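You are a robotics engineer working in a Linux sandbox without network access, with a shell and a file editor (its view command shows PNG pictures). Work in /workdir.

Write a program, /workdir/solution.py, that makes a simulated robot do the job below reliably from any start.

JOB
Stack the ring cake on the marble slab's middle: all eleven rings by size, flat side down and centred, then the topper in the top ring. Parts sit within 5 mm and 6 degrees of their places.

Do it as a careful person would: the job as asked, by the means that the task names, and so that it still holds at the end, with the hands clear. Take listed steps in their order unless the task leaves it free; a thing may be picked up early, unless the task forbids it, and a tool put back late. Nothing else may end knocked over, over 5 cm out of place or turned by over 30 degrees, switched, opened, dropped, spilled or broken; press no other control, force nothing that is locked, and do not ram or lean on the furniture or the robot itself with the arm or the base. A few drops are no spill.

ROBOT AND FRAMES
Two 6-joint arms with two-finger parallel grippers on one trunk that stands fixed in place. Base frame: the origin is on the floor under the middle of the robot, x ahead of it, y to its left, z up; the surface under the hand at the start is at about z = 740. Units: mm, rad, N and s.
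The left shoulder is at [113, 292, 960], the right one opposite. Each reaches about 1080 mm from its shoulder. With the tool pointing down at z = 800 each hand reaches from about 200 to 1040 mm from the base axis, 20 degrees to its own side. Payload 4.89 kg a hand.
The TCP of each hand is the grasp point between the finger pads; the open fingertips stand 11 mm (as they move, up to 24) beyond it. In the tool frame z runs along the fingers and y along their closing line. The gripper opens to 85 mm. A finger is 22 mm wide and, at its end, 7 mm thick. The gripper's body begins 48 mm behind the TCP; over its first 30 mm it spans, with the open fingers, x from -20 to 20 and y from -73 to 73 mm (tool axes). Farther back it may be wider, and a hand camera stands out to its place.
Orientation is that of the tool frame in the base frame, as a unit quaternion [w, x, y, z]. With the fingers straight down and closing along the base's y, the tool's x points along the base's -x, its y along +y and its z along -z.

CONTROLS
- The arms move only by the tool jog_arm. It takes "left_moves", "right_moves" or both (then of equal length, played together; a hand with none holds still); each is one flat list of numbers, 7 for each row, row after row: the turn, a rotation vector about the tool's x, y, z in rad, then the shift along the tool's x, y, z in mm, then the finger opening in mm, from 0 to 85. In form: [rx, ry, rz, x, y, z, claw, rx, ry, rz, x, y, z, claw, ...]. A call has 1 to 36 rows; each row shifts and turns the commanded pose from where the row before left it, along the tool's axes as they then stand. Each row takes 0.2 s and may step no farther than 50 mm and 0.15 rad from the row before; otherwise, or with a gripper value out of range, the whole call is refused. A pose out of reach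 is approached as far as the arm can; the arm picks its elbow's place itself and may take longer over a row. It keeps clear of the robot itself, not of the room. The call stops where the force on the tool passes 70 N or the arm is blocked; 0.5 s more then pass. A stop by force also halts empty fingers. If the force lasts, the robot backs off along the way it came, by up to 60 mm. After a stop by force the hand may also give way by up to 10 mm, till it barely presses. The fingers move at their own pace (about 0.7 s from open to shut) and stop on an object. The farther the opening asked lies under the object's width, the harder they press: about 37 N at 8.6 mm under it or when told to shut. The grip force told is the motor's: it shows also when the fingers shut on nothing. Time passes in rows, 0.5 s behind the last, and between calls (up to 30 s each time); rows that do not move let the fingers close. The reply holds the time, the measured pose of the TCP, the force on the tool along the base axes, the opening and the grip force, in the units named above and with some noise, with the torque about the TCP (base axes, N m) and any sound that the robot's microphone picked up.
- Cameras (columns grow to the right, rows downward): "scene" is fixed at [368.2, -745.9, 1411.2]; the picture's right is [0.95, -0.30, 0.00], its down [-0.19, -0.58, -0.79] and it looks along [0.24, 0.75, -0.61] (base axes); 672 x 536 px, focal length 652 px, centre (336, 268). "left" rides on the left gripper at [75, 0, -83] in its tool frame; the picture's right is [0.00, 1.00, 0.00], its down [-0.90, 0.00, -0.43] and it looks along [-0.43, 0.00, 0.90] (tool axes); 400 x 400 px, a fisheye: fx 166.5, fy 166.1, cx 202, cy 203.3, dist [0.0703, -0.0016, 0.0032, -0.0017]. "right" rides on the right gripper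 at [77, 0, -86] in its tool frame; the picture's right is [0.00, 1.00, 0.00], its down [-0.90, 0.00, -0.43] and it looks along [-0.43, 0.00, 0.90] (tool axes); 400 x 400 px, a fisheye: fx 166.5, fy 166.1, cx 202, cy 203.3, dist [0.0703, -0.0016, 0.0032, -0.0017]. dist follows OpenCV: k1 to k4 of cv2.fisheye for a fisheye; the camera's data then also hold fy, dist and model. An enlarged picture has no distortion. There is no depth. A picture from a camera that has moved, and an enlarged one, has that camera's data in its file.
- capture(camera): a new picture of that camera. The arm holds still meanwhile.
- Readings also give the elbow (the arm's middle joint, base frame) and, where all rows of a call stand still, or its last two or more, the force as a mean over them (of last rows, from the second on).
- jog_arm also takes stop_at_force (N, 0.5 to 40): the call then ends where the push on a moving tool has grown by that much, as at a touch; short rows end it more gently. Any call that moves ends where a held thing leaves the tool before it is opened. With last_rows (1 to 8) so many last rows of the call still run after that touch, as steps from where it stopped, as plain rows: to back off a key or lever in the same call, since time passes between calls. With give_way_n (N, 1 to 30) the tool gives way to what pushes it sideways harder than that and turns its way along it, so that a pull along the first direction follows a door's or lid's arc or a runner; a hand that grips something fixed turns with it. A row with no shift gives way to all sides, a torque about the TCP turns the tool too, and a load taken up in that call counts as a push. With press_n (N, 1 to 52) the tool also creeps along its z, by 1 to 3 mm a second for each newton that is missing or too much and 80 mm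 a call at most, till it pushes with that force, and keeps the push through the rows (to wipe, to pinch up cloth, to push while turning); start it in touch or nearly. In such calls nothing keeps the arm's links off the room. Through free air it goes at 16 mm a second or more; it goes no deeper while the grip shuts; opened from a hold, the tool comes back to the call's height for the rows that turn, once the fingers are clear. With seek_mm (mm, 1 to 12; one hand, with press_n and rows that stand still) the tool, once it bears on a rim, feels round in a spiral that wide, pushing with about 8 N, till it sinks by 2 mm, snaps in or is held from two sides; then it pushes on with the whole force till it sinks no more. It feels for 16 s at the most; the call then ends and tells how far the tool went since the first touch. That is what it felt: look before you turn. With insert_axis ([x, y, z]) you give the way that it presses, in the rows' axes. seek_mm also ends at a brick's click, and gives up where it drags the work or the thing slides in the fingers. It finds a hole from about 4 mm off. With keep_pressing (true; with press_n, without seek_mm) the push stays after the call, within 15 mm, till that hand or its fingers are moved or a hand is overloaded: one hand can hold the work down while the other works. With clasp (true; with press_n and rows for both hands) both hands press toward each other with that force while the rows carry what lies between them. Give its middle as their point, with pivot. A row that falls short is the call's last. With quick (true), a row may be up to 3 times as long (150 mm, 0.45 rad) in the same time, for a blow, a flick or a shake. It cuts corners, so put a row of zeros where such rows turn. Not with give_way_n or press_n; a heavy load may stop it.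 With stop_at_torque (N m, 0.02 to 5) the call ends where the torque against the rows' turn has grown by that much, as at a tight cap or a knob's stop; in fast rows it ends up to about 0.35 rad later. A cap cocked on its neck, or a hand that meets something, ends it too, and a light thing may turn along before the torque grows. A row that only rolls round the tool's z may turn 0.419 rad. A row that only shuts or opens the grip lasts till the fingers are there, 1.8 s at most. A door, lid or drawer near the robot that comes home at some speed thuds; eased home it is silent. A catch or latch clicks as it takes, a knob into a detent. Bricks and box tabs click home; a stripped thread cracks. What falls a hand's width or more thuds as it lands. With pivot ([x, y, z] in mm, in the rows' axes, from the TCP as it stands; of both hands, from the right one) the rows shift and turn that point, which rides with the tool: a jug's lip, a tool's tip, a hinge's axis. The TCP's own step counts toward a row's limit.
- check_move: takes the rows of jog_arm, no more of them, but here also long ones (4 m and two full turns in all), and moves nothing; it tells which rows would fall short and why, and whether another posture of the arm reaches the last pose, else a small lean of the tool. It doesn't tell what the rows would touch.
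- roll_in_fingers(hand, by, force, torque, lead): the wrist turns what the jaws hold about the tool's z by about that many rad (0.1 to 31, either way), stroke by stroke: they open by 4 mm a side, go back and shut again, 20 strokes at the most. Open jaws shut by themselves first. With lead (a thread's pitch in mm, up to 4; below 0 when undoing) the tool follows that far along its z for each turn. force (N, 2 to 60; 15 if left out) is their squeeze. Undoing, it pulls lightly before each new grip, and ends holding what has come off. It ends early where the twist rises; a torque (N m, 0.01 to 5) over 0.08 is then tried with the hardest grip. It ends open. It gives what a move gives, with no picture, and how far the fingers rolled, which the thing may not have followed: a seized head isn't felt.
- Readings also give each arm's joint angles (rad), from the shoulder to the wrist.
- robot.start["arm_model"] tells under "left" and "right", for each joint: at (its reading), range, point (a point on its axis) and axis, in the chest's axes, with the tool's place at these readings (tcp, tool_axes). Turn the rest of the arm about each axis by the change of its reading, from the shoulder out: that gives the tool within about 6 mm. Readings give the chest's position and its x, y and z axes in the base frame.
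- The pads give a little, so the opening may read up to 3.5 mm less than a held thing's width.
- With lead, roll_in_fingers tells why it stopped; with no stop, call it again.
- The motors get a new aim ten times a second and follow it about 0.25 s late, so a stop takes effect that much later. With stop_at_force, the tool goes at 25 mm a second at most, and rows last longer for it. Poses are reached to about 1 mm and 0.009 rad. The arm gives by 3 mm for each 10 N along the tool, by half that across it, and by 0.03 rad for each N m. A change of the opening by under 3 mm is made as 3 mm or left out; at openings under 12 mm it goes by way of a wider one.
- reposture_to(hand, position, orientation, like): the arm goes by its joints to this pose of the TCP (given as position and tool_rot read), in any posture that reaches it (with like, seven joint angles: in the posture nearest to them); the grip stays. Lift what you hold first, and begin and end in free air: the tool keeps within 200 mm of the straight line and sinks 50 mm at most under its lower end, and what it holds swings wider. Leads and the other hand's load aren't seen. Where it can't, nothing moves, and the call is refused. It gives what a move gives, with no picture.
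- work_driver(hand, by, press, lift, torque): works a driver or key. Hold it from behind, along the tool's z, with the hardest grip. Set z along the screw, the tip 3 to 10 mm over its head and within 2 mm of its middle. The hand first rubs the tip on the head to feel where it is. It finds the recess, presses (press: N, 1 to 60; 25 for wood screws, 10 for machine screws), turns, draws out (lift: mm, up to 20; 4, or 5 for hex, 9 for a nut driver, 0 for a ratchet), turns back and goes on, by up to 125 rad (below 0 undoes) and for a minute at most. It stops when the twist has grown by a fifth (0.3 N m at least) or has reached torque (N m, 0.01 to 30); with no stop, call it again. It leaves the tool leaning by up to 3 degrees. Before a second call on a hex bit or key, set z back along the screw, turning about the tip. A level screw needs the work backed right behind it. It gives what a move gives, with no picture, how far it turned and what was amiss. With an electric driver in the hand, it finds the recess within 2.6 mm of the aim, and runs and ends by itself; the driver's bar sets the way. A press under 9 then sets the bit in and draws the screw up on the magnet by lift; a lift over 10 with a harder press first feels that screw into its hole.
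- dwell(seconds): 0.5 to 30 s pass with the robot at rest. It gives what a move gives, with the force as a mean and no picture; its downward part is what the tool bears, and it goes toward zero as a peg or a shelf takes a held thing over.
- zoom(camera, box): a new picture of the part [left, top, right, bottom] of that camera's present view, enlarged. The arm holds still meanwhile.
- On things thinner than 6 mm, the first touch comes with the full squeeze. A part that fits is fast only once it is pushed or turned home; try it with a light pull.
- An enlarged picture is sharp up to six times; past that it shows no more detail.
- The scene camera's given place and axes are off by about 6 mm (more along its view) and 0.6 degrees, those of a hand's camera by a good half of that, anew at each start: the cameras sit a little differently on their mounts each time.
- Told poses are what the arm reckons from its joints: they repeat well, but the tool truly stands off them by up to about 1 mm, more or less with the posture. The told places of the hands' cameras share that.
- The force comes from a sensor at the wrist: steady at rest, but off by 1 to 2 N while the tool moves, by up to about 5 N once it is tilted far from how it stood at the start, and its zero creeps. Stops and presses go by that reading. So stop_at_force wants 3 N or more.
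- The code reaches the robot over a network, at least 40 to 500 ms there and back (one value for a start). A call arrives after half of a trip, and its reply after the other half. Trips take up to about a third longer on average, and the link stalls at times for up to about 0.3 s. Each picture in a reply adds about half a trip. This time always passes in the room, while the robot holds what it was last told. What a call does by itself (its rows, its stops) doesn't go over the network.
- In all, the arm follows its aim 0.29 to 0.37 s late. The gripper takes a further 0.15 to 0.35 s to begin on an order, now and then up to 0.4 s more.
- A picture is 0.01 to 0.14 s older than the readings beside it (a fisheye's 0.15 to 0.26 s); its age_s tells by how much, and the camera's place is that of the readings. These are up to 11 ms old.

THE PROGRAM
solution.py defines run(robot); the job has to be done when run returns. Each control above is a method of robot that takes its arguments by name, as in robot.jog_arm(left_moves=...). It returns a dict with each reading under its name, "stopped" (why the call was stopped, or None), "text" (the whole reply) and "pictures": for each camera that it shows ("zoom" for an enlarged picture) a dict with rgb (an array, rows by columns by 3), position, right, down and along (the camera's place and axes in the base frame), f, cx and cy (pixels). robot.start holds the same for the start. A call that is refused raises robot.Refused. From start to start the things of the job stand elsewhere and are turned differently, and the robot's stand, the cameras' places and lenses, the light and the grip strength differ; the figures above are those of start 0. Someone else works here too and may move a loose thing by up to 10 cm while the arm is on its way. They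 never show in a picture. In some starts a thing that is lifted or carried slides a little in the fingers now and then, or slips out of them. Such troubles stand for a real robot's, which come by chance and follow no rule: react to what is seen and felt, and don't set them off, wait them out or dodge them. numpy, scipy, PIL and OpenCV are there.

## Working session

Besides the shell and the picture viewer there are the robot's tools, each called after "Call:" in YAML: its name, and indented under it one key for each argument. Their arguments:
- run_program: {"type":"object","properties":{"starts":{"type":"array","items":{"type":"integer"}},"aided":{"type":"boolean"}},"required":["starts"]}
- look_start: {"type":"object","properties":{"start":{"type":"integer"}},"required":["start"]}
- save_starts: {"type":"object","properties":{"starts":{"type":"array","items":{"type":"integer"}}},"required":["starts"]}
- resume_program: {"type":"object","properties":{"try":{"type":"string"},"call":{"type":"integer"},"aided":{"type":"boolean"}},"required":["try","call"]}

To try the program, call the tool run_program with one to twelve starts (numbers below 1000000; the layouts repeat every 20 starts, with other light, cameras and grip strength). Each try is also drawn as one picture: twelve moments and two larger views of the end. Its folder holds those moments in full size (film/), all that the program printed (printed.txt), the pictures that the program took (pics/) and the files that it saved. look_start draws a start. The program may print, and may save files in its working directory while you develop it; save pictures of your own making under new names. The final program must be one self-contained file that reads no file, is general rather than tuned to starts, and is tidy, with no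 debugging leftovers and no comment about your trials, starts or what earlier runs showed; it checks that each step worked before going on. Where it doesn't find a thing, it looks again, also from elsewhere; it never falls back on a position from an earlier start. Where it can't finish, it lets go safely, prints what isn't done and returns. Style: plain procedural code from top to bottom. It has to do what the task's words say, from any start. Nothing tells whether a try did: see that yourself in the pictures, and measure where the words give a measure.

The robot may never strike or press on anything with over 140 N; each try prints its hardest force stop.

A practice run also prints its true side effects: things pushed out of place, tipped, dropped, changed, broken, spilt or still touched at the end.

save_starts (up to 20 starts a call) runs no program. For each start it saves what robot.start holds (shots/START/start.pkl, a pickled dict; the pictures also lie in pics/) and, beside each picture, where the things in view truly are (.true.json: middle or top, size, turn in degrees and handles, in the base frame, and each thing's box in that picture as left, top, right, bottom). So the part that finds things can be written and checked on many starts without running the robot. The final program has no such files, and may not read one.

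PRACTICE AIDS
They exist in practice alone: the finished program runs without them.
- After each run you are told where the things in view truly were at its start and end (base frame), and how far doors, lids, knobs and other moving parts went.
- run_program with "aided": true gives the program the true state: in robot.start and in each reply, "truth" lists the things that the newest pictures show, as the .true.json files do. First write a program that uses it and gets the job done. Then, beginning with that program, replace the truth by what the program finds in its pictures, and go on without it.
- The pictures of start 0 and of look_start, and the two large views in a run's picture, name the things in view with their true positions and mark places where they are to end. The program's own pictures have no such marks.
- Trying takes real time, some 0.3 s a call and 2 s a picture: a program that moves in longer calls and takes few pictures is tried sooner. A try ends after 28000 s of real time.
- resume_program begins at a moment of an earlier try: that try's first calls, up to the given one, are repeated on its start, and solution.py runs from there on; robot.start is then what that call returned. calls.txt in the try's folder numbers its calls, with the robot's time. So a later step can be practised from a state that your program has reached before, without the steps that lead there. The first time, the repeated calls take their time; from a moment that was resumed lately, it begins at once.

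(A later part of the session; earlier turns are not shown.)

```bash
cd /workdir; cat src/d_job.py
```

```text
# ---------------------------------------------------------------- finding things

def find_slab(robot, hand):
    """Look for the slab from several places. Returns the middle of its top, or None."""
    for x, y in ((600, 0), (750, 0), (450, 0), (600, 200), (600, -200)):
        view = look_at(robot, hand, np.array([x, y, stack_top()]), 220 if stacked else 320)
        score, x, y = circles(view, "pale", SLAB_TOP, [(SLAB_RADIUS, 1)], 0.05)[0]
        log('  find_slab', score, x, y)
        if score > 0.42:
            return np.array([x, y, SLAB_TOP])
    return None


def calibrate(robot, hand):
    """Find the slab, and from three views of its edge how the camera sits on the hand."""
    for _ in range(3):
        middle = find_slab(robot, hand)
        if middle is None:
            continue
        views = [look_at(robot, hand, middle, distance, half, yaw)
                 for distance, half, yaw in ((200, 95, 1.3), (320, 75, 0.0), (200, 95, -1.3))]

        def shape(values):
            return np.array([*values[6:], SLAB_TOP]), LEVEL, [SLAB_OUTLINE], values[:6]
        values, share = fit(views, "pale", shape, [0] * 6 + [*middle[:2]],
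                            [8] * 3 + [0.012] * 3 + [30] * 2, (25, 10, 4, 2.5), 0.015)
        log(hand, 'calib', values[:3], 1000 * values[3:6], 'share', share, err('marble', values[6:]))
        if share > 0.85:
            mounts[hand], slabs[hand] = values[:6], np.array([*values[6:], SLAB_TOP])
            return True
    return False


def view_stack(robot, hand):
    """Look straight down on the slab and note anew where it is. Returns the view, or None."""
    middle = slabs[hand]
    for _ in range(3):
        view = look_at(robot, hand, middle, 370 + (stack_top() - SLAB_TOP) / 4, 55)
        seen, share = fit_slab(view, middle)
        log('  view_stack', seen - slabs[hand], share, err('marble', seen))
        if share > 0.4 and np.linalg.norm(seen - middle) < 8:
            shift = seen - slabs[hand]
            for each in SIDE if np.linalg.norm(shift) > 4 else [hand]:
                slabs[each] = slabs[each] + shift
            return view
        middle = find_slab(robot, hand)
        if middle is None:
            return None
    return None


def place_of(hand, size):
    """Where the foot of a part belongs. The topper follows the top ring."""
    place = slabs[hand] + RING_HEIGHT * PARTS.index(size) * UP
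    return place + stacked[RINGS[-1]] - PEG * UP if size == TOPPER else place


def tilt_of(frame):
    return np.arccos(min(frame[2, 2], 1.0))


def has_fallen(frame):
    """Whether the topper lies on its side or its head."""
    return bool(tilt_of(frame) > TOPPER_RESTS[1] / 2)


def hand_for(spot):
    return "left" if spot[1] > slabs["left"][1] else "right"


def is_stack_top(view, foot):
    """Whether the view shows the stack's top ring in the direction of this foot."""
    eye, top = camera_pose(view)[0], slabs[view["hand"]] + RING_HEIGHT * (len(stacked) - 0.5) * UP
    sight = foot + RING_HEIGHT / 2 * UP - eye
    return bool(stacked) and np.linalg.norm(eye + sight * (top[2] - eye[2]) / sight[2] - top) < 10


def in_work_area(spot):
    """Whether a hand can work at this spot without meeting the robot or the room."""
    ahead, aside, _ = spot - next(iter(slabs.values()))
    return spot[0] > 330 and ahead < 330 and abs(aside) < 515


def sightings(views, size, may_lie_high=True):
    """The feet and frames in which the views seem to show this part, the likeliest first."""
    found = []
    raised = [*(SHEET_FLOOR + np.array([12, 24, 40])), stack_top()] if may_lie_high else []
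    for view in views:
        for score, spot in candidates(view, size, [SHEET_FLOOR]) + candidates(view, size, raised):
            doubt = min(spot[2] - SHEET_FLOOR, 30) / 150
            if size == TOPPER:
                found.append((score - doubt, spot, LEVEL))
                continue
            foot, frame, wider, share = fit_part([view], size, spot, lean=0.1)
            if share > 0.3 and abs(wider) < 7 and not is_stack_top(view, foot):
                found.append((share - abs(wider) / 20 - doubt, foot, frame))
        if may_lie_high and size != TOPPER:
            leaning = best_tilted([view], size, poses_against_stack(view["hand"], size))
            found += [(score - 0.35, foot, frame) for score, foot, frame in leaning if score > 0.75]
    return [(foot, frame) for _, foot, frame in best_apart(found) if in_work_area(foot)]


def survey(robot, hand, spot):
    surveys[hand] = look_at(robot, hand, np.array([*spot[:2], SLAB_TOP]), 320)


def inspect(robot, size, spot):
    """Measure a loose part in three views. Returns the upright view, its foot and frame, or None."""
    hand = hand_for(spot)
    for _ in range(2):
        view = look_at(robot, hand, spot, 216, 80)
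        poses = sightings([view], size)
        if not poses:
            log('  inspect: nothing at', spot)
            return None
        aimed, spot = spot, poses[0][0]
        if np.linalg.norm((spot - aimed)[:2]) < 20:
            break
    views = [view] + look_aslant(robot, hand, spot, 216)
    if size == TOPPER:
        score, foot, frame = resting_topper(views, spot)
        log('  inspect rest', score, np.degrees(tilt_of(frame)), err3(size, foot, frame))
        if has_fallen(frame):
            return (view, foot, frame) if score > 0.6 else None
        fits = [fit_part(views, size, foot, rise=20) for foot, _ in poses[:2]]
    else:
        tilted = best_tilted(views, size, poses_around(spot))[0][1:]
        fits = [fit_pose(views, size, foot, frame) for foot, frame in poses[:2] + [tilted]]
    foot, frame, wider, share = max(fits, key=lambda result: result[3] - abs(result[2]) / 20)
    log('  inspect', size, hand, foot, 'tilt %.1f wider %.1f share %.2f' % (np.degrees(tilt_of(frame)), wider, share), err3(size, foot, frame))
    if share < (0.6 if tilt_of(frame) < 0.6 else 0.5) or abs(wider) > 4.5:
        return None
    if tilt_of(frame) * size / 2 < 2.5 and abs(foot[2] - SHEET_FLOOR) < 2.5:
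        foot, frame = np.array([*foot[:2], SHEET_FLOOR]), LEVEL
    return view, foot, frame


def lies_flat(hand, size, foot, frame):
    """Whether a part lies level at the height of its place."""
    return tilt_of(frame) * size / 2 < 4.5 and abs(foot[2] - place_of(hand, size)[2]) < 5


def inspect_top(robot, hand, size):
    """Measure a part on top of the stack. Returns the upright view, its foot and frame, or None."""
    view = view_stack(robot, hand)
    if view is None:
        return None
    place = place_of(hand, size)
    views = look_aslant(robot, hand, place, 240)
    if size == TOPPER:
        plan = fit_part([view], size, place)[0]
        foot, frame, wider, share = fit_part(views, size, plan, rise=10)
    else:
        plan, wider, share = fit_hole(view, size, place)
        log('  flat', plan - place, 'wider %.1f share %.2f' % (wider, share), off(size))
        if share < 0.5 or abs(wider) > 4:
            plan = place + fit_icing(views, size, place)[0]
        foot, frame, wider, share = fit_pose(views, size, plan, LEVEL)
    log('  seat', foot - place, 'tilt %.1f wider %.1f share %.2f' % (np.degrees(tilt_of(frame)), wider, share), off(size))
    if share < 0.6 or abs(wider) > 5:
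        return None
    if lies_flat(hand, size, foot, frame):
        return view, np.array([*(plan + foot)[:2] / 2, place[2]]), LEVEL
    return view, foot, frame


def shifted_rings(robot, hand, sizes, most):
    """How far these rings lie off their places, for those that are off by more than most.

    A ring whose icing does not show has slid under the one above, away from the robot.
    """
    middle = slabs[hand] + RING_HEIGHT * len(stacked) / 2 * UP
    views = [look_at(robot, hand, middle, 260, 80, 0.0, aside, 0.57) for aside in (0.48, -0.48)]
    fits = {size: fit_icing(views, size, place_of(hand, size)) for size in sizes}
    log('  sound', ' '.join('%d:%.0f,%.0f/%d' % (d, *f[0][:2], 1000 * f[1]) for d, f in fits.items()))
    return {size: shift if contrast > 0.028 else np.array([22.0, 0.0, 0.0])
            for size, (shift, contrast) in fits.items() if np.linalg.norm(shift) > most}


def locate(robot, size):
    """Find a loose part: where it was seen last, then by looking around anew."""
    spot = last_seen.get(size)
    if spot is None:
        spot = next((foot for foot, _ in sightings(surveys.values(), size, False)), None)
    found = None if spot is None else inspect(robot, size, spot)
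    if found:
        return found
    hands = sorted(SIDE, key=lambda hand: spot is not None and hand != hand_for(spot))
    for ahead, aside in ((0, 170), (40, 300), (-150, 150), (120, 100), (140, 330)):
        for hand in hands:
            survey(robot, hand, slabs[hand][:2] + (ahead, SIDE[hand] * aside))
            for foot, _ in sightings([surveys[hand]], size)[:2]:
                found = inspect(robot, size, foot)
                if found:
                    return found
    return None


# ---------------------------------------------------------------- gripping

def grips_for(size):
    """The grips for a part, the gentlest first. The last one has a finger outside the part.

    A grip gives how far from the part's axis the TCP goes and three openings: clear of the
    part, nearly touching it, and holding it.
    """
    if size == TOPPER:
        return [dict(kind="around", offset=0.0, clear=50.0, near=44.0, tight=34.0)]
    around = dict(kind="around", offset=0.0, clear=size + 14.0, near=size + 6.0, tight=0.8 * size + 5)
    if size < 70:
        return [around]
    hole = np.sqrt((size / 2 - WALL) ** 2 - FINGER_HALF_WIDTH ** 2)
    span, wall = 2 * (hole - FINGER_THICKNESS), size / 2 - hole
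    spread = dict(kind="spread", offset=0.0, clear=span - 13, near=span - 4, tight=span + 8)
    pinches = [dict(kind="pinch", offset=hole + wall / 2, clear=wall + 9, near=wall + 3,
                    tight=17 - size / 50 - extra) for extra in (0, 0.2, 0.2, 0.4, 0.4)]
    if spread["tight"] > 85:
        return pinches
    return [spread] * 6 + [pinches[0] if size > 70 else around]


def axes_along(direction):
    """Fingers down and closing along this direction, with the camera on the robot's side."""
    return pointing_down(np.arctan2(direction[1], direction[0]) % np.pi - np.pi / 2)


def free_direction(view, size, foot, frame, grip, tried):
    """The untried direction from the part's axis in which fingers and hand have the most room.

    A pinch holds best on a lobe of the wall or midway between two.
    """
    hand, offset, opening = view["hand"], grip["offset"], grip["clear"]
    angles = np.radians(np.arange(0, 360, 5))
    if grip["kind"] == "pinch":
        angles = lobe_angle(view, size, foot, frame) + np.radians(np.arange(0, 360, 22.5) - 1)
    outward = np.stack([np.cos(angles), np.sin(angles), 0 * angles], 1)
    across = np.cross(UP, outward)
    depth, side = (grid.ravel() for grid in np.meshgrid(np.arange(0, 27, 2), np.arange(-18, 19, 3)))
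    weight = np.tile(np.where((depth < 17) & (np.abs(side) < 14), 1.0, 0.3), 2)
    if grip["kind"] == "spread":
        depth = depth / 2
    along = np.concatenate([offset + opening / 2 + depth, offset - opening / 2 - depth])
    points = along[:, None] * outward[:, None] + np.tile(side, 2)[:, None] * across[:, None]
    eye, axes = camera_pose(view)
    clutter = 0
    for measure, scale in (("warm", 0.1), ("light", 1.0)):
        seen = sample(view, measure, (foot + points @ frame.T - eye) @ axes)
        clutter += np.nan_to_num(np.minimum(np.abs(seen - np.nanmedian(seen)) / scale, 1), nan=0.3)
    cost = clutter @ weight / weight.sum()
    cost += 0.02 * SIDE[hand] * outward[:, 1] if offset else 0.05 * np.abs(outward[:, 0])
    for direction in tried:
        if offset:
            cost += 0.2 * (outward @ direction < 0.5) + 0.1 * (outward @ direction > np.cos(0.13))
        else:
            cost += np.abs(outward @ direction) > np.cos(0.13)
    for k, direction in enumerate(outward):
        position, axes = foot + frame @ (offset * direction + 20 * UP), frame @ axes_along(direction)
        cost[k] += 30 * (len(stacked) > 0 and stack_clearance(hand, position, axes) < 12)
        cost[k] += max(0, overreach(hand, position + LIFT * frame @ UP, axes)) / 10
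        cost[k] += max(0, SHEET_FLOOR + 50 - (position + HAND_CORNERS[:5] @ axes.T)[:, 2].min()) / 30
    return outward[cost.argmin()]


def let_go(robot, hand, position):
    """Lower a loaded hand gently toward this position, open it and draw it up."""
    grip, up = loaded[hand][0], -aims[hand][1][:, 2]
    st = move(robot, hand, [leg(position + 7 * up, step=5), leg(position, step=2), leg()], stop_at_force=5)
    log('  down', st, aims[hand][0] - position, readings[hand + '_ft_force'], wf(hand))
    move(robot, hand, [leg(opening=grip["clear"]), leg(), leg(aims[hand][0] + 50 * up, step=12)])
    del loaded[hand]


def put_back(robot, hand):
    """Set a part down where it was taken up."""
    _, position, axes = loaded[hand]
    height = max(aims[hand][0][2], position[2])
    move(robot, hand, [leg([*position[:2], height], axes, step=25), leg(position, step=10)])
    let_go(robot, hand, position + (LIFT - 1.5) * axes[:, 2])


def has_slipped(hand):
    """Whether a pinch has lost its ring. The other grips are too light to tell by their force."""
    return loaded[hand][0]["kind"] == "pinch" and readings[hand + "_finger_force"] < 0.6


def settle(robot, hand):
    """Wait until the fingers press steadily."""
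    for _ in range(8):
        before = readings[hand + "_gripper_width"]
        readings.update(robot.dwell(seconds=1.0))
        log('  settle', wf(hand))
        if (abs(readings[hand + "_gripper_width"] - before) < 0.5
                and readings[hand + "_finger_force"] > 0.6):
            return


def squeeze(robot, hand, grip):
    """Tighten a pinch until it is firm, yet short of denting the cake."""
    opening = FIRST_PINCH
    for _ in range(3):
        move(robot, hand, [leg(opening=grip["near"]), leg(opening=opening)] + pause(3))
        replies = [robot.dwell(seconds=0.5) for _ in range(3)]
        excess = np.mean([reply[hand + "_gripper_width"] for reply in replies]) - grip["tight"]
        force = max(reply[hand + "_finger_force"] for reply in replies)
        log('  squeeze', opening, excess + grip["tight"], force)
        if excess < 0.15 or force > 8:
            return
        opening -= min(1.5 * excess, 1.0)


def pick(robot, hand, size, foot, frame, grip, outward):
    """Take a part up. Returns where its foot then lies in the tool's frame, or None."""
    axes, up = frame @ axes_along(outward), frame @ UP
    spot = foot + grip["offset"] * frame @ outward
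    clear, near, tight = grip["clear"], grip["near"], grip["tight"]

    def tips_at(height, opening):
        return spot + (height + tip_reach(opening)) * up

    height = height_of(size)
    if hover(robot, hand, way_to(hand, tips_at(height + 12, clear), axes, clear)):
        return None
    lies_low = foot[2] < SHEET_FLOOR + 3 and tilt_of(frame) < 0.05
    seen, _, _, share = fit_part([snap(robot, hand, tag='last')], size, foot, frame, (6, 3, 2))
    log('  last', grip['kind'], 'dir %.0f' % np.degrees(np.arctan2(outward[1], outward[0])), phase(size, outward), seen - foot, 'share %.2f' % share, err(size, seen))
    if lies_low and (share < 0.3 or np.linalg.norm(seen - foot) > 4):
        return None
    move(robot, hand, [leg(tips_at(height + 3, clear))])
    level = 11.0 if size == TOPPER else -5.0 if lies_low else 0.5 if grip["kind"] == "spread" else 2.5
    touched = move(robot, hand, [leg(tips_at(level, clear), step=2), leg()], stop_at_force=4)
    reached = (aims[hand][0] - tips_at(0, clear)) @ up
    log('  floor', touched is not None, reached)
    if touched and reached > max(level, 0) + 3:
        return None
    floor = reached if touched and lies_low else 0.0
    level = reached + 0.4 if touched else max(level, 0.4)
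    position = tips_at(level, min(near, tight))
    move(robot, hand, [leg(tips_at(level, min(clear, tight))), leg(opening=near)])
    if grip["kind"] == "pinch":
        squeeze(robot, hand, grip)
    elif grip["kind"] == "spread":
        move(robot, hand, [leg(position), leg(), leg(opening=tight)])
    else:
        move(robot, hand, [leg(opening=tight)])
        settle(robot, hand)
    stopped = move(robot, hand, [leg(position + 4 * up), leg(position + LIFT * up, step=10)] + pause(3))
    log('  lifted', stopped, wf(hand))
    return None if stopped else axes.T @ (foot + floor * up - position)


def is_held(view, size, grip, held):
    """Whether the part hangs in the fingers as it should."""
    hand = view["hand"]
    if grip["kind"] == "pinch":
        return not has_slipped(hand) and fit_droop(view, size, held) < 0.17
    position, axes = measured_pose(hand)
    foot = position + axes @ held
    *_, share = fit_part([view], size, foot, axes @ pointing_down(), (4, 3, 2), 2, 0.05, 1)
    log('  is_held share', share)
    return share > 0.35 or grip["kind"] == "around" and readings[hand + "_finger_force"] > 0.6


# ---------------------------------------------------------------- stacking

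def carry(robot, hand, size, grip, held):
    """Bring a held part over its seat. Returns the hand's position that seats it, or None."""
    pinched = grip["kind"] == "pinch"
    level = axes_along(aims[hand][1][:, 1])
    # A pinched ring is held with its far side a little raised, and high enough to sag safely.
    axes = level @ turn([-np.sign(held[1]) * 0.045 * pinched, 0, 0])
    margin = 0.45 * size if pinched else 30
    for _ in range(3):
        position = aims[hand][0]
        goal = place_of(hand, size) - axes @ (held * (1, 0, 1)) - level[:, 1] * held[1] + INJECT(size)
        above = goal + margin * UP
        back = (position - above) * (1, 1, 0)
        beside = above + back * min(1, (SLAB_RADIUS + size / 2) / max(np.linalg.norm(back), 1))
        clear = max(position[2], SHEET_FLOOR + 20 + margin + held[2])
        CARRYING(grip)
        stopped = hover(robot, hand, [leg([*position[:2], clear], step=15),
                                      leg([*beside[:2], max(clear, above[2])], step=25),
                                      leg(axes=axes), leg(above, step=20)])
        view = snap(robot, hand, tag='over')
        log('  over', stopped, wf(hand), inhand(hand, size), off(size))
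        if stopped or pinched and not is_held(view, size, grip, held):
            return None
        seen, share = fit_slab(view, slabs[hand], (5, 3, 2.5))
        log('  slab check', seen - slabs[hand], share)
        if share > 0.2 and np.linalg.norm(seen - slabs[hand]) < 4:
            return goal
        if view_stack(robot, hand) is None:
            return None
    return None


def nudge(robot, hand, size, offset, top_offset, give):
    """Slide a ring of the stack onto its place with the pad of one finger, which sinks in by give.

    The other finger goes into the hole of the topmost ring, or beyond a small one.
    """
    miss = np.linalg.norm(offset)
    outward, start = offset / miss, size / 2 + miss + 5
    opening = min(85, start - top_offset @ outward - 7) if PARTS[len(stacked)] >= 70 else 85
    centre = place_of(hand, size) - opening / 2 * outward + (4 + tip_reach(opening)) * UP
    above = np.array([*(centre + start * outward)[:2], stack_top() + 55])
    hover(robot, hand, way_to(hand, above, axes_along(outward), opening))
    if not move(robot, hand, [leg(centre + start * outward, step=5)], stop_at_force=4):
        move(robot, hand, [leg(centre + (size / 2 - give) * outward, step=2), leg()], stop_at_force=8)
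    log('  nudged', readings['stopped'], readings[hand + '_ft_force'])
    clear = aims[hand][0] + 3 * outward
    move(robot, hand, [leg(clear), leg([*clear[:2], above[2]], step=15)])


def straighten(robot, hand, top_offset):
    """Push back a ring that has shifted under the topmost part. Returns whether there was one."""
    shifted = stacked and shifted_rings(robot, hand, list(stacked)[-2:], 4.5)
    if shifted:
        size = max(shifted)
        log('  STRAIGHTEN', size, off(size))
        nudge(robot, hand, size, shifted[size], top_offset, 0.015 * size)
        stacked[size] = np.zeros(3)
    return bool(shifted)


def take_up(robot, size, found):
    """Lift a part with an untried grip. Returns its foot in the tool's frame, or None."""
    view, foot, frame = found
    hand, grips = view["hand"], grips_for(size)
    tried = [way for spot, way in attempts.setdefault(size, []) if np.linalg.norm(spot - foot) < 15]
    grip = grips[len(tried) % len(grips)]
    outward = free_direction(view, size, foot, frame, grip, tried)
    attempts[size].append((foot, outward))
    held = pick(robot, hand, size, foot, frame, grip, outward)
    if held is None:
        move(robot, hand, [leg(opening=grip["clear"])])
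        return None
    loaded[hand] = (grip, *aims[hand][:2])
    view = snap(robot, hand, tag='held')
    log('  held', inhand(hand, size), 'expected', held)
    if not is_held(view, size, grip, held):
        log('  PUT BACK')
        put_back(robot, hand)
        return None
    return held


def rescue_topper(robot, hand, foot, frame):
    """Take a dropped topper across its rim and set it on an emptied sheet, tipped toward upright.

    Close to the stack, the hand leans away from it instead and takes the topper as it lies.
    """
    grip, spine = grips_for(TOPPER)[0], frame @ UP
    rim, reach = foot + (PEG + 3) * spine, tip_reach(grip["tight"]) - 7
    for toward, lean in [(spine, 0.3)] * has_fallen(frame) + [(rim - slabs[hand], 0.6)]:
        hinge = unit(np.cross(UP, toward))
        axes = turn(lean * hinge) @ axes_along(hinge)
        up = -axes[:, 2]
        if stack_clearance(hand, rim + reach * up, axes) > 25:
            break
    lifted = rim + (reach + LIFT) * up
    if (hover(robot, hand, way_to(hand, lifted, axes, grip["clear"] + 6))
            or move(robot, hand, [leg(rim + reach * up, step=4), leg()], stop_at_force=5)):
        move(robot, hand, [leg(aims[hand][0] + LIFT * up)])
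        return
    move(robot, hand, [leg(opening=grip["near"]), leg(opening=grip["tight"])])
    settle(robot, hand)
    loaded[hand] = (grip, lifted, axes)
    move(robot, hand, [leg(lifted, step=10)])
    feet = [attempts[size][0][0] for size in RINGS if size in attempts]
    spot = np.mean([each for each in feet if hand_for(each) == hand], 0)
    # The hand turns so that raising the topper's tip leans the arm back to the robot.
    yaw, lean = (2.7 * SIDE[hand], 0.72) if hinge @ axes[:, 1] < 0 else (0.0, -0.72)
    axes, halfway = pointing_down(yaw) @ turn([0, lean, 0]), pointing_down(yaw / 2)
    above, goal = spot + 150 * UP, spot + 15 * UP - reach * axes[:, 2]
    if move(robot, hand, way_to(hand, above, halfway) + [leg(axes=axes), leg(goal - LIFT * axes[:, 2])]):
        move(robot, hand, [leg(above, halfway)])
        put_back(robot, hand)
        return
    let_go(robot, hand, goal)
    move(robot, hand, [leg(above, halfway)])
    last_seen[TOPPER] = spot


def set_on_stack(robot, hand, size, held):
    grip = loaded[hand][0]
    goal = carry(robot, hand, size, grip, held)
    if goal is not None:
        let_go(robot, hand, goal + 3.5 * UP)
    elif has_slipped(hand):
        log('  LOST')
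        move(robot, hand, [leg(opening=grip["clear"])])
        del loaded[hand]
    else:
        log('  PUT BACK')
        put_back(robot, hand)


def add_part(robot, size):
    """Put one part on the stack, trying again whenever a step fails. Returns whether it sits there."""
    hand, pushed = None, None
    repairs, nudges, give = 0, 0, 0.012 * size
    for _ in range(24):
        on_place = hand and inspect_top(robot, hand, size)
        found = on_place or locate(robot, size)
        if not found:
            return False
        view, foot, frame = found
        hand, last_seen[size] = view["hand"], foot
        offset = (foot - place_of(hand, size)) * (1, 1, 0)
        miss = np.linalg.norm(offset)
        seated = miss < 25 and lies_flat(hand, size, foot, frame)
        if seated and repairs < 4 and straighten(robot, hand, offset):
            repairs += 1
        elif seated and on_place and miss < (2.8 if nudges < 4 and size != TOPPER else 4):
            stacked[size] = offset
            return True
        elif seated and size != TOPPER:
            if nudges:
                give += np.clip(offset @ pushed, -2, 2)
            pushed = offset / miss
            nudge(robot, hand, size, offset, offset, give)
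            nudges += 1
        elif size == TOPPER and (has_fallen(frame) or 60 < miss < 150):
            log('  STAND UP')
            rescue_topper(robot, hand, foot, frame)
            hand = None
        else:
            held = take_up(robot, size, found)
            if held is not None:
                set_on_stack(robot, hand, size, held)
            elif foot[2] < SLAB_TOP + 5:
                hand = None
    return False


def build_cake(robot):
    """Stack all parts. Returns what went wrong, or None."""
    for hand in ("right", "left"):
        if not calibrate(robot, hand):
            return "the marble slab was not found"
        survey(robot, hand, slabs[hand][:2] + (40, SIDE[hand] * 290))
    for size in PARTS:
        log('==', size)
        if not add_part(robot, size):
            log('GAVE UP')
            return "a part could not be found or seated"
    shifted = shifted_rings(robot, "right", RINGS, 5)
    if shifted:
        return f"the rings of {', '.join(map(str, shifted))} mm seem to sit off centre"
    return None


def run(robot):
    readings.update(robot.start)
    for hand in SIDE:
        aims[hand] = (*measured_pose(hand), 85.0)
        mounts[hand] = np.zeros(6)
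    try:
        problem = build_cake(robot)
    except robot.Refused as refusal:
        problem = f"a call was refused ({refusal})"
    except ValueError as error:
        problem = f"a picture could not be measured ({error})"
    for hand in SIDE:
        try:
            if hand in loaded:
                put_back(robot, hand)
            park(robot, hand)
        except robot.Refused as refusal:
            print(f"The {hand} hand could not be drawn back: {refusal}")
    print(f"Not finished: {problem}." if problem else "The cake is stacked.")
    for size in PARTS:
        if size not in stacked:
            print("Not stacked:", "the topper" if size == TOPPER else f"the {size} mm ring")
```

```bash
cd /workdir; cat src/a_head.py src/b_move.py; cat exp_top2.py; cat lg.sh; cat src/z_dev.py
```

```text
"""Stack the ring cake on the middle of the marble slab, then set the topper in the top ring."""
import cv2
import numpy as np
from scipy.optimize import least_squares
from scipy.spatial.transform import Rotation

# Sizes and heights in mm. A ring is named by its outer diameter.
RINGS = (150, 140, 130, 120, 110, 100, 90, 80, 70, 60, 50)
TOPPER = 36
PARTS = (*RINGS, TOPPER)
WALL = 16.0
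RING_HEIGHT = 16.0
TOPPER_HEIGHT = 43.0
PEG = 12.0
TOPPER_HEIGHTS, TOPPER_RADII = np.array([[0, 12, 17, 31, 43], [8.9, 18, 18, 15, 1.5]])
TOPPER_RESTS = np.radians([0, 53, 102, 138])  # the tilts at which that shape can lie
TABLE_TOP = 740.0
SHEET_FLOOR = 744.0
SLAB_TOP = 758.0
SLAB_RADIUS = 90.0

# An outline is (heights, radii, side): side is 1 for an outer face and -1 for a hole.
SLAB_OUTLINE = (np.array([-16.0, -1.0]), np.array([SLAB_RADIUS, SLAB_RADIUS]), 1)

SIDE = {"left": 1.0, "right": -1.0}
SHOULDER = (113.0, 292.0)
UP = np.array([0.0, 0.0, 1.0])
LEVEL = np.eye(3)
CIRCLE = np.array([[np.cos(angle), np.sin(angle), 0] for angle in np.arange(32) * np.pi / 16])
FINGER_HALF_WIDTH = 11.0
FINGER_THICKNESS = 7.0
CAMERA_IN_TOOL = np.array([76.0, 0.0, -85.0])
HAND_CORNERS = np.array([[102, 0, -80], [70, 0, -80], [-58, 0, -80], [0, 73, -48], [0, -73, -48],
                         [0, 50, 11], [0, -50, 11], [0, 0, 24]])
PIXEL_BELOW_CAMERA = (202, 129)
LIFT = 35.0
FIRST_PINCH = 12.4

random = np.random.default_rng(0)
readings = {}   # the newest value of each reading
aims = {}       # per hand: the commanded position, axes and opening
mounts = {}     # per hand: shift and turn of its camera against the told mount
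slabs = {}      # per hand: the middle of the slab's top as that arm reckons it
surveys = {}    # per hand: its newest wide view of the table
loaded = {}     # per hand that carries a part: the grip, and its pose just after the lift
stacked = {}    # per part on the stack, from the bottom up: how far it sits off its place
last_seen = {}  # per part: where its foot was seen last
attempts = {}   # per part: the places and directions in which it was gripped


# ---------------------------------------------------------------- moving

def unit(vectors):
    return vectors / np.linalg.norm(vectors, axis=-1, keepdims=True)


def turn(vector):
    return Rotation.from_rotvec(vector).as_matrix()


def pointing_down(yaw=0.0):
    return turn(yaw * UP) @ np.diag([-1.0, 1.0, -1.0])


def measured_pose(hand):
    w, x, y, z = readings[hand + "_tool_rot"]
    position = np.array(readings[hand + "_position"], float)
    return position, Rotation.from_quat([x, y, z, w]).as_matrix()


def tip_reach(opening):
    """How far the fingertips stand beyond the TCP at this opening."""
    return float(np.interp(opening, [0, 16, 30, 40, 50, 60, 70, 85],
                           [24.2, 24.1, 23.3, 22.2, 20.7, 18.6, 16.0, 10.6]))


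def overreach(hand, position, axes):
    """About how far a pose lies beyond the arm's reach; below 0 where it is within."""
    wrist = position - 242 * axes[:, 2] - (60, SIDE[hand] * 420, 960)
    link = unit(np.cross(axes[:, 2], np.cross(UP, wrist)))
    return np.linalg.norm(wrist - 100 * link) - 825


def leg(position=None, axes=None, opening=None, step=40.0):
    """One straight piece of a move; what is left out stays as it is."""
    return position, axes, opening, step


def pause(rows):
    return [leg()] * rows


def move(robot, hand, legs, **options):
    """Run the legs in as few calls as possible. Returns why the arm stopped, or None."""
    position, axes, opening = aims[hand]
    rows = []
    for goal, goal_axes, goal_opening, step in legs:
        goal = position if goal is None else np.array(goal, float)
        goal_axes = axes if goal_axes is None else goal_axes
        opening = opening if goal_opening is None else goal_opening
        spin = Rotation.from_matrix(axes.T @ goal_axes).as_rotvec()
        count = int(np.ceil(max(1, np.linalg.norm(goal - position) / step - 1e-6,
                                np.linalg.norm(spin) / 0.14)))
        for _ in range(count):
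            shift = axes.T @ (goal - position) / count
            rows.append([float(v) for v in (*(spin / count), *shift, opening)])
            axes = axes @ turn(spin / count)
        position, axes = goal, goal_axes
    for first in range(0, len(rows), 36):
        batch = rows[first:first + 36]
        readings.update(robot.jog_arm(**{hand + "_moves": sum(batch, [])}, **options))
        if readings["stopped"]:
            aims[hand] = (*measured_pose(hand), batch[-1][6])
            return readings["stopped"]
    aims[hand] = (position, axes, opening)
    if np.linalg.norm(measured_pose(hand)[0] - position) > 5:
        aims[hand] = (*measured_pose(hand), opening)
        return "the pose was not reached"
    return None


def hover(robot, hand, legs):
    """Run the legs, let the arm come to rest, and count further moves from its measured position."""
    stopped = move(robot, hand, legs + pause(3))
    aims[hand] = (measured_pose(hand)[0], *aims[hand][1:])
    return stopped


def stack_top():
    return SLAB_TOP + RING_HEIGHT * len(stacked) + (15 if TOPPER in stacked else 0)


def way_to(hand, goal, axes, opening=None):
    """Legs that take a hand to the goal over the top of the stack."""
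    start = aims[hand][0]
    height = max(stack_top() + 70, min(start[2], goal[2]))
    return [leg([*start[:2], max(start[2], height)]),
            leg([*goal[:2], max(goal[2], height)], axes, opening),
            leg(goal)]


def park(robot, hand):
    """Take a hand aside, well clear of the stack and of the other arm."""
    middle = next(iter(slabs.values()), np.zeros(3))
    goal = np.array([450, middle[1] + SIDE[hand] * 400, max(1000, stack_top() + 70)])
    if np.linalg.norm(aims[hand][0] - goal) > 50:
        move(robot, hand, way_to(hand, goal, pointing_down()))


def off_stack(hand, points):
    """About how far points lie outside the stack."""
    radius = 80 - np.maximum(points[..., 2] - SLAB_TOP, 0) * 5 / 16
    sideways = np.linalg.norm(points[..., :2] - slabs[hand][:2], axis=-1) - radius
    return np.maximum(sideways, points[..., 2] - stack_top())


def stack_clearance(hand, position, axes):
    """How far the fingers, the knuckles and the camera of a hand stay from the stack."""
    return off_stack(hand, position + HAND_CORNERS @ axes.T).min()


def build_cake(robot):
    global RNG
    restore(robot); RNG = np.random.default_rng(SEED)
    for n in range(ROUNDS):
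        log('== round', n)
        if n == 0:
            hand = 'right'; found = locate(robot, TOPPER); home = found[1]
        else:
            hand = 'left' if n % 2 else 'right'; del stacked[TOPPER]; found = inspect_top(robot, hand, TOPPER)
        attempts[TOPPER] = []
        while take_up(robot, TOPPER, found) is None: found = locate(robot, TOPPER) if n == 0 else inspect_top(robot, hand, TOPPER)
        del loaded[hand]
        top = np.array([*slabs[hand][:2], 985.]); u = (home - top) * (1, 1, 0); d = np.linalg.norm(u); u /= d
        u = np.array([-1.0, 0.4 * SIDE[hand], 0]); h = unit(np.cross(UP, u))
        axes = turn(0.6 * h) @ axes_along(h); p = slabs[hand] + (0, 260 * SIDE[hand], 14) - 13 * axes[:, 2]
        if n in (2, 3): p = slabs[hand] + (-95, 65 * SIDE[hand], 8) - 13 * axes[:, 2]
        else: axes = pointing_down(0.9 * SIDE[hand]) @ turn([0, -0.6 if n > 3 else 0.6, 0])
        move(robot, hand, way_to(hand, p - 60 * axes[:, 2], axes) + [leg(p, step=10), leg(), leg(opening=50)] + pause(4) + [leg(p - 80 * axes[:, 2], step=10)]); robot.dwell(seconds=3)
        park(robot, hand)
        tell(robot, 'dropped from %s' % (p - top), [TOPPER]); t0 = readings['clock']
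        ok = add_part(robot, TOPPER)
        tell(robot, '   %s after %d s' % (ok, readings['clock'] - t0), [TOPPER, 50])
        if not ok: break
# lg.sh run [from-size [to-size]]
awk -v a="== $2" -v b="== $3" 'BEGIN{p=(a=="== ")} $0==a{p=1} $0==b{p=0} p' runs/$1/log.txt | grep -v "view_stack\|slab check\|droop\|settle\|  floor\|lifted None\|find_slab" | sed 's/stopped in row \([0-9]*\) ([a-z]* hand): the force on the tool changed.*went/TOUCH\1/; s/stopped in row \([0-9]*\) ([a-z]* hand): the held thing left the tool; the commanded pose is now the measured one/LEFT\1/; s/size \[[^]]*\]//; s/expected.*//; s/  */ /g' | cut -c1-125


# ================================================================ development only
import pickle
np.set_printoptions(precision=1, suppress=True, linewidth=200)
LOG = open('log.txt', 'w'); TRUTH = {}; SHOTS = []
def log(*a): print(*[('%.2f' % v if isinstance(v, float) else v) for v in a], file=LOG, flush=True)
def learn(reply):
    for t in reply.get('truth', []):
        if t['name'] == 'cake ring': TRUTH[int(np.ceil(max(t['size'][:2]) / 10 - 0.15) * 10)] = t
        elif t['name'].startswith('choc'): TRUTH[TOPPER] = t
        else: TRUTH[t['name'].split()[0]] = t
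def err(size, foot):
    return 'err %s' % (foot[:2] - TRUTH[size]['centre'][:2]) if size in TRUTH else ''
def phase(size, u):
    return 'ph %.0f' % ((np.degrees(np.arctan2(u[1], u[0])) - TRUTH[size]['yaw'] + 11.25) % 22.5 - 11.25) if size in TRUTH else ''
def wf(h): return 'w%s F%s' % (readings[h + '_gripper_width'], readings[h + '_finger_force'])
def inhand(h, size):
    if size not in TRUTH: return ''
    t = TRUTH[size]; p, R, _ = aims[h]
    return 'true %s tilt %s size %s' % (R.T @ (t['centre'] - p), t['tilt'], t['size'])
def off(size):
    if size not in TRUTH: return ''
    t = TRUTH[size]
    return 'off %s z %s tilt %s' % (np.subtract(t['centre'][:2], TRUTH['marble']['centre'][:2]), t['foot_top_z'], t['tilt'])
class Spy:
    def __init__(self, robot): self.robot = robot
    def __getattr__(self, name):
        thing = getattr(self.robot, name)
        if name not in ('capture', 'zoom'): return thing
        def call(**kw):
            reply = thing(**kw); learn(reply); return reply
        return call
_snap = snap
def snap(robot, hand, half=None, tag=''):
    import inspect as I
    view = _snap(robot, hand, half)
    SHOTS.append(dict(tag=tag or '/'.join(f.function for f in I.stack()[1:3]), hand=hand, pic={k: v for k, v in view.items() if k not in ('warm', 'pale', 'cocoa', 'light', 'amber')},
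                      aim=aims[hand], pose=measured_pose(hand), mount=mounts[hand], slab=slabs.get(hand), stacked=dict(stacked), truth=dict(TRUTH),
                      w=readings[hand + '_gripper_width'], F=readings[hand + '_finger_force']))
    return view
_run = run
def run(robot):
    learn(robot.start)
    try: _run(Spy(robot))
    finally:
        log('clock', readings['clock'], 'pictures', len(SHOTS))
        pickle.dump(SHOTS, open('shots.pkl', 'wb'))
RNG = np.random.default_rng(1)
def INJECT(size): return np.zeros(3)
def err3(size, foot, frame):
    if size not in TRUTH: return ''
    t = TRUTH[size]; h = TOPPER_HEIGHT if size == TOPPER else RING_HEIGHT
    return 'err %s tt %s' % (foot + frame @ UP * h / 2 - t['centre'], t['tilt'])
DROP = dict(p=0.0, grip=None)
def CARRYING(grip):
    if RNG.random() < DROP['p']: DROP['grip'] = grip
def spy_jog(self, **kw):
    grip, DROP['grip'] = DROP['grip'], None
    if grip:
        key = [k for k in kw if k.endswith('_moves')][0]; rows = np.array(kw[key]).reshape(-1, 7)
        k = RNG.integers(0, len(rows) - 4); log('  INJECTED drop at row', k, 'of', len(rows))
        rows[k:k + 4, 6] = grip['near']; kw[key] = [float(v) for v in rows.ravel()]
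    return self.robot.jog_arm(**kw)
Spy.jog_arm = spy_jog
_move = move
def move(robot, hand, legs, **options):
    st = _move(robot, hand, legs, **options)
    if st and 'as much as was asked' not in st and 'left the tool' not in st:
        import inspect as I
        log('  MOVE FAILED in', I.stack()[1].function, st[:150], aims[hand][0], readings['text'][:300].replace('\n', ' '))
    return st
OFF = dict(p=0.0)
def INJECT(size):
    if size == TOPPER or RNG.random() >= OFF['p']: return np.zeros(3)
    a, r = RNG.uniform(0, 6.3), RNG.uniform(3, 8); log('  INJECTED offset', r * np.array([np.cos(a), np.sin(a)]))
    return r * np.array([np.cos(a), np.sin(a), 0])
_run2 = run
def run(robot):
    global RNG
    RNG = np.random.default_rng(int(abs(sum(robot.start['left_position']) * 10)))
    _run2(robot)
SHIFT = dict(p=0.0, now=None, sizes=[], r=(6, 14))
_INJECT = INJECT
def INJECT(size):
    if size in SHIFT['sizes'] or size != TOPPER and RNG.random() < SHIFT['p']:
        if size in SHIFT['sizes']: SHIFT['sizes'].remove(size)
        a, r = RNG.uniform(0, 6.3), RNG.uniform(*SHIFT['r']); log('  INJECTED shift', r * np.array([np.cos(a), np.sin(a)])); SHIFT['now'] = size
        return r * np.array([np.cos(a), np.sin(a), 0])
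    return _INJECT(size)
_inspect_top = inspect_top
def inspect_top(robot, hand, size):
    found = _inspect_top(robot, hand, size)
    if SHIFT['now'] == size:
        SHIFT['now'] = None
        if abs(TRUTH[size]['foot_top_z'][0] - place_of(hand, size)[2]) > 3: return found
        SHIFT['skip'] = bool(stacked)
        return dict(hand=hand), place_of(hand, size), LEVEL
    return found

_straighten = straighten
def straighten(robot, hand, o):
    return False if SHIFT.pop('skip', 0) else _straighten(robot, hand, o)
```

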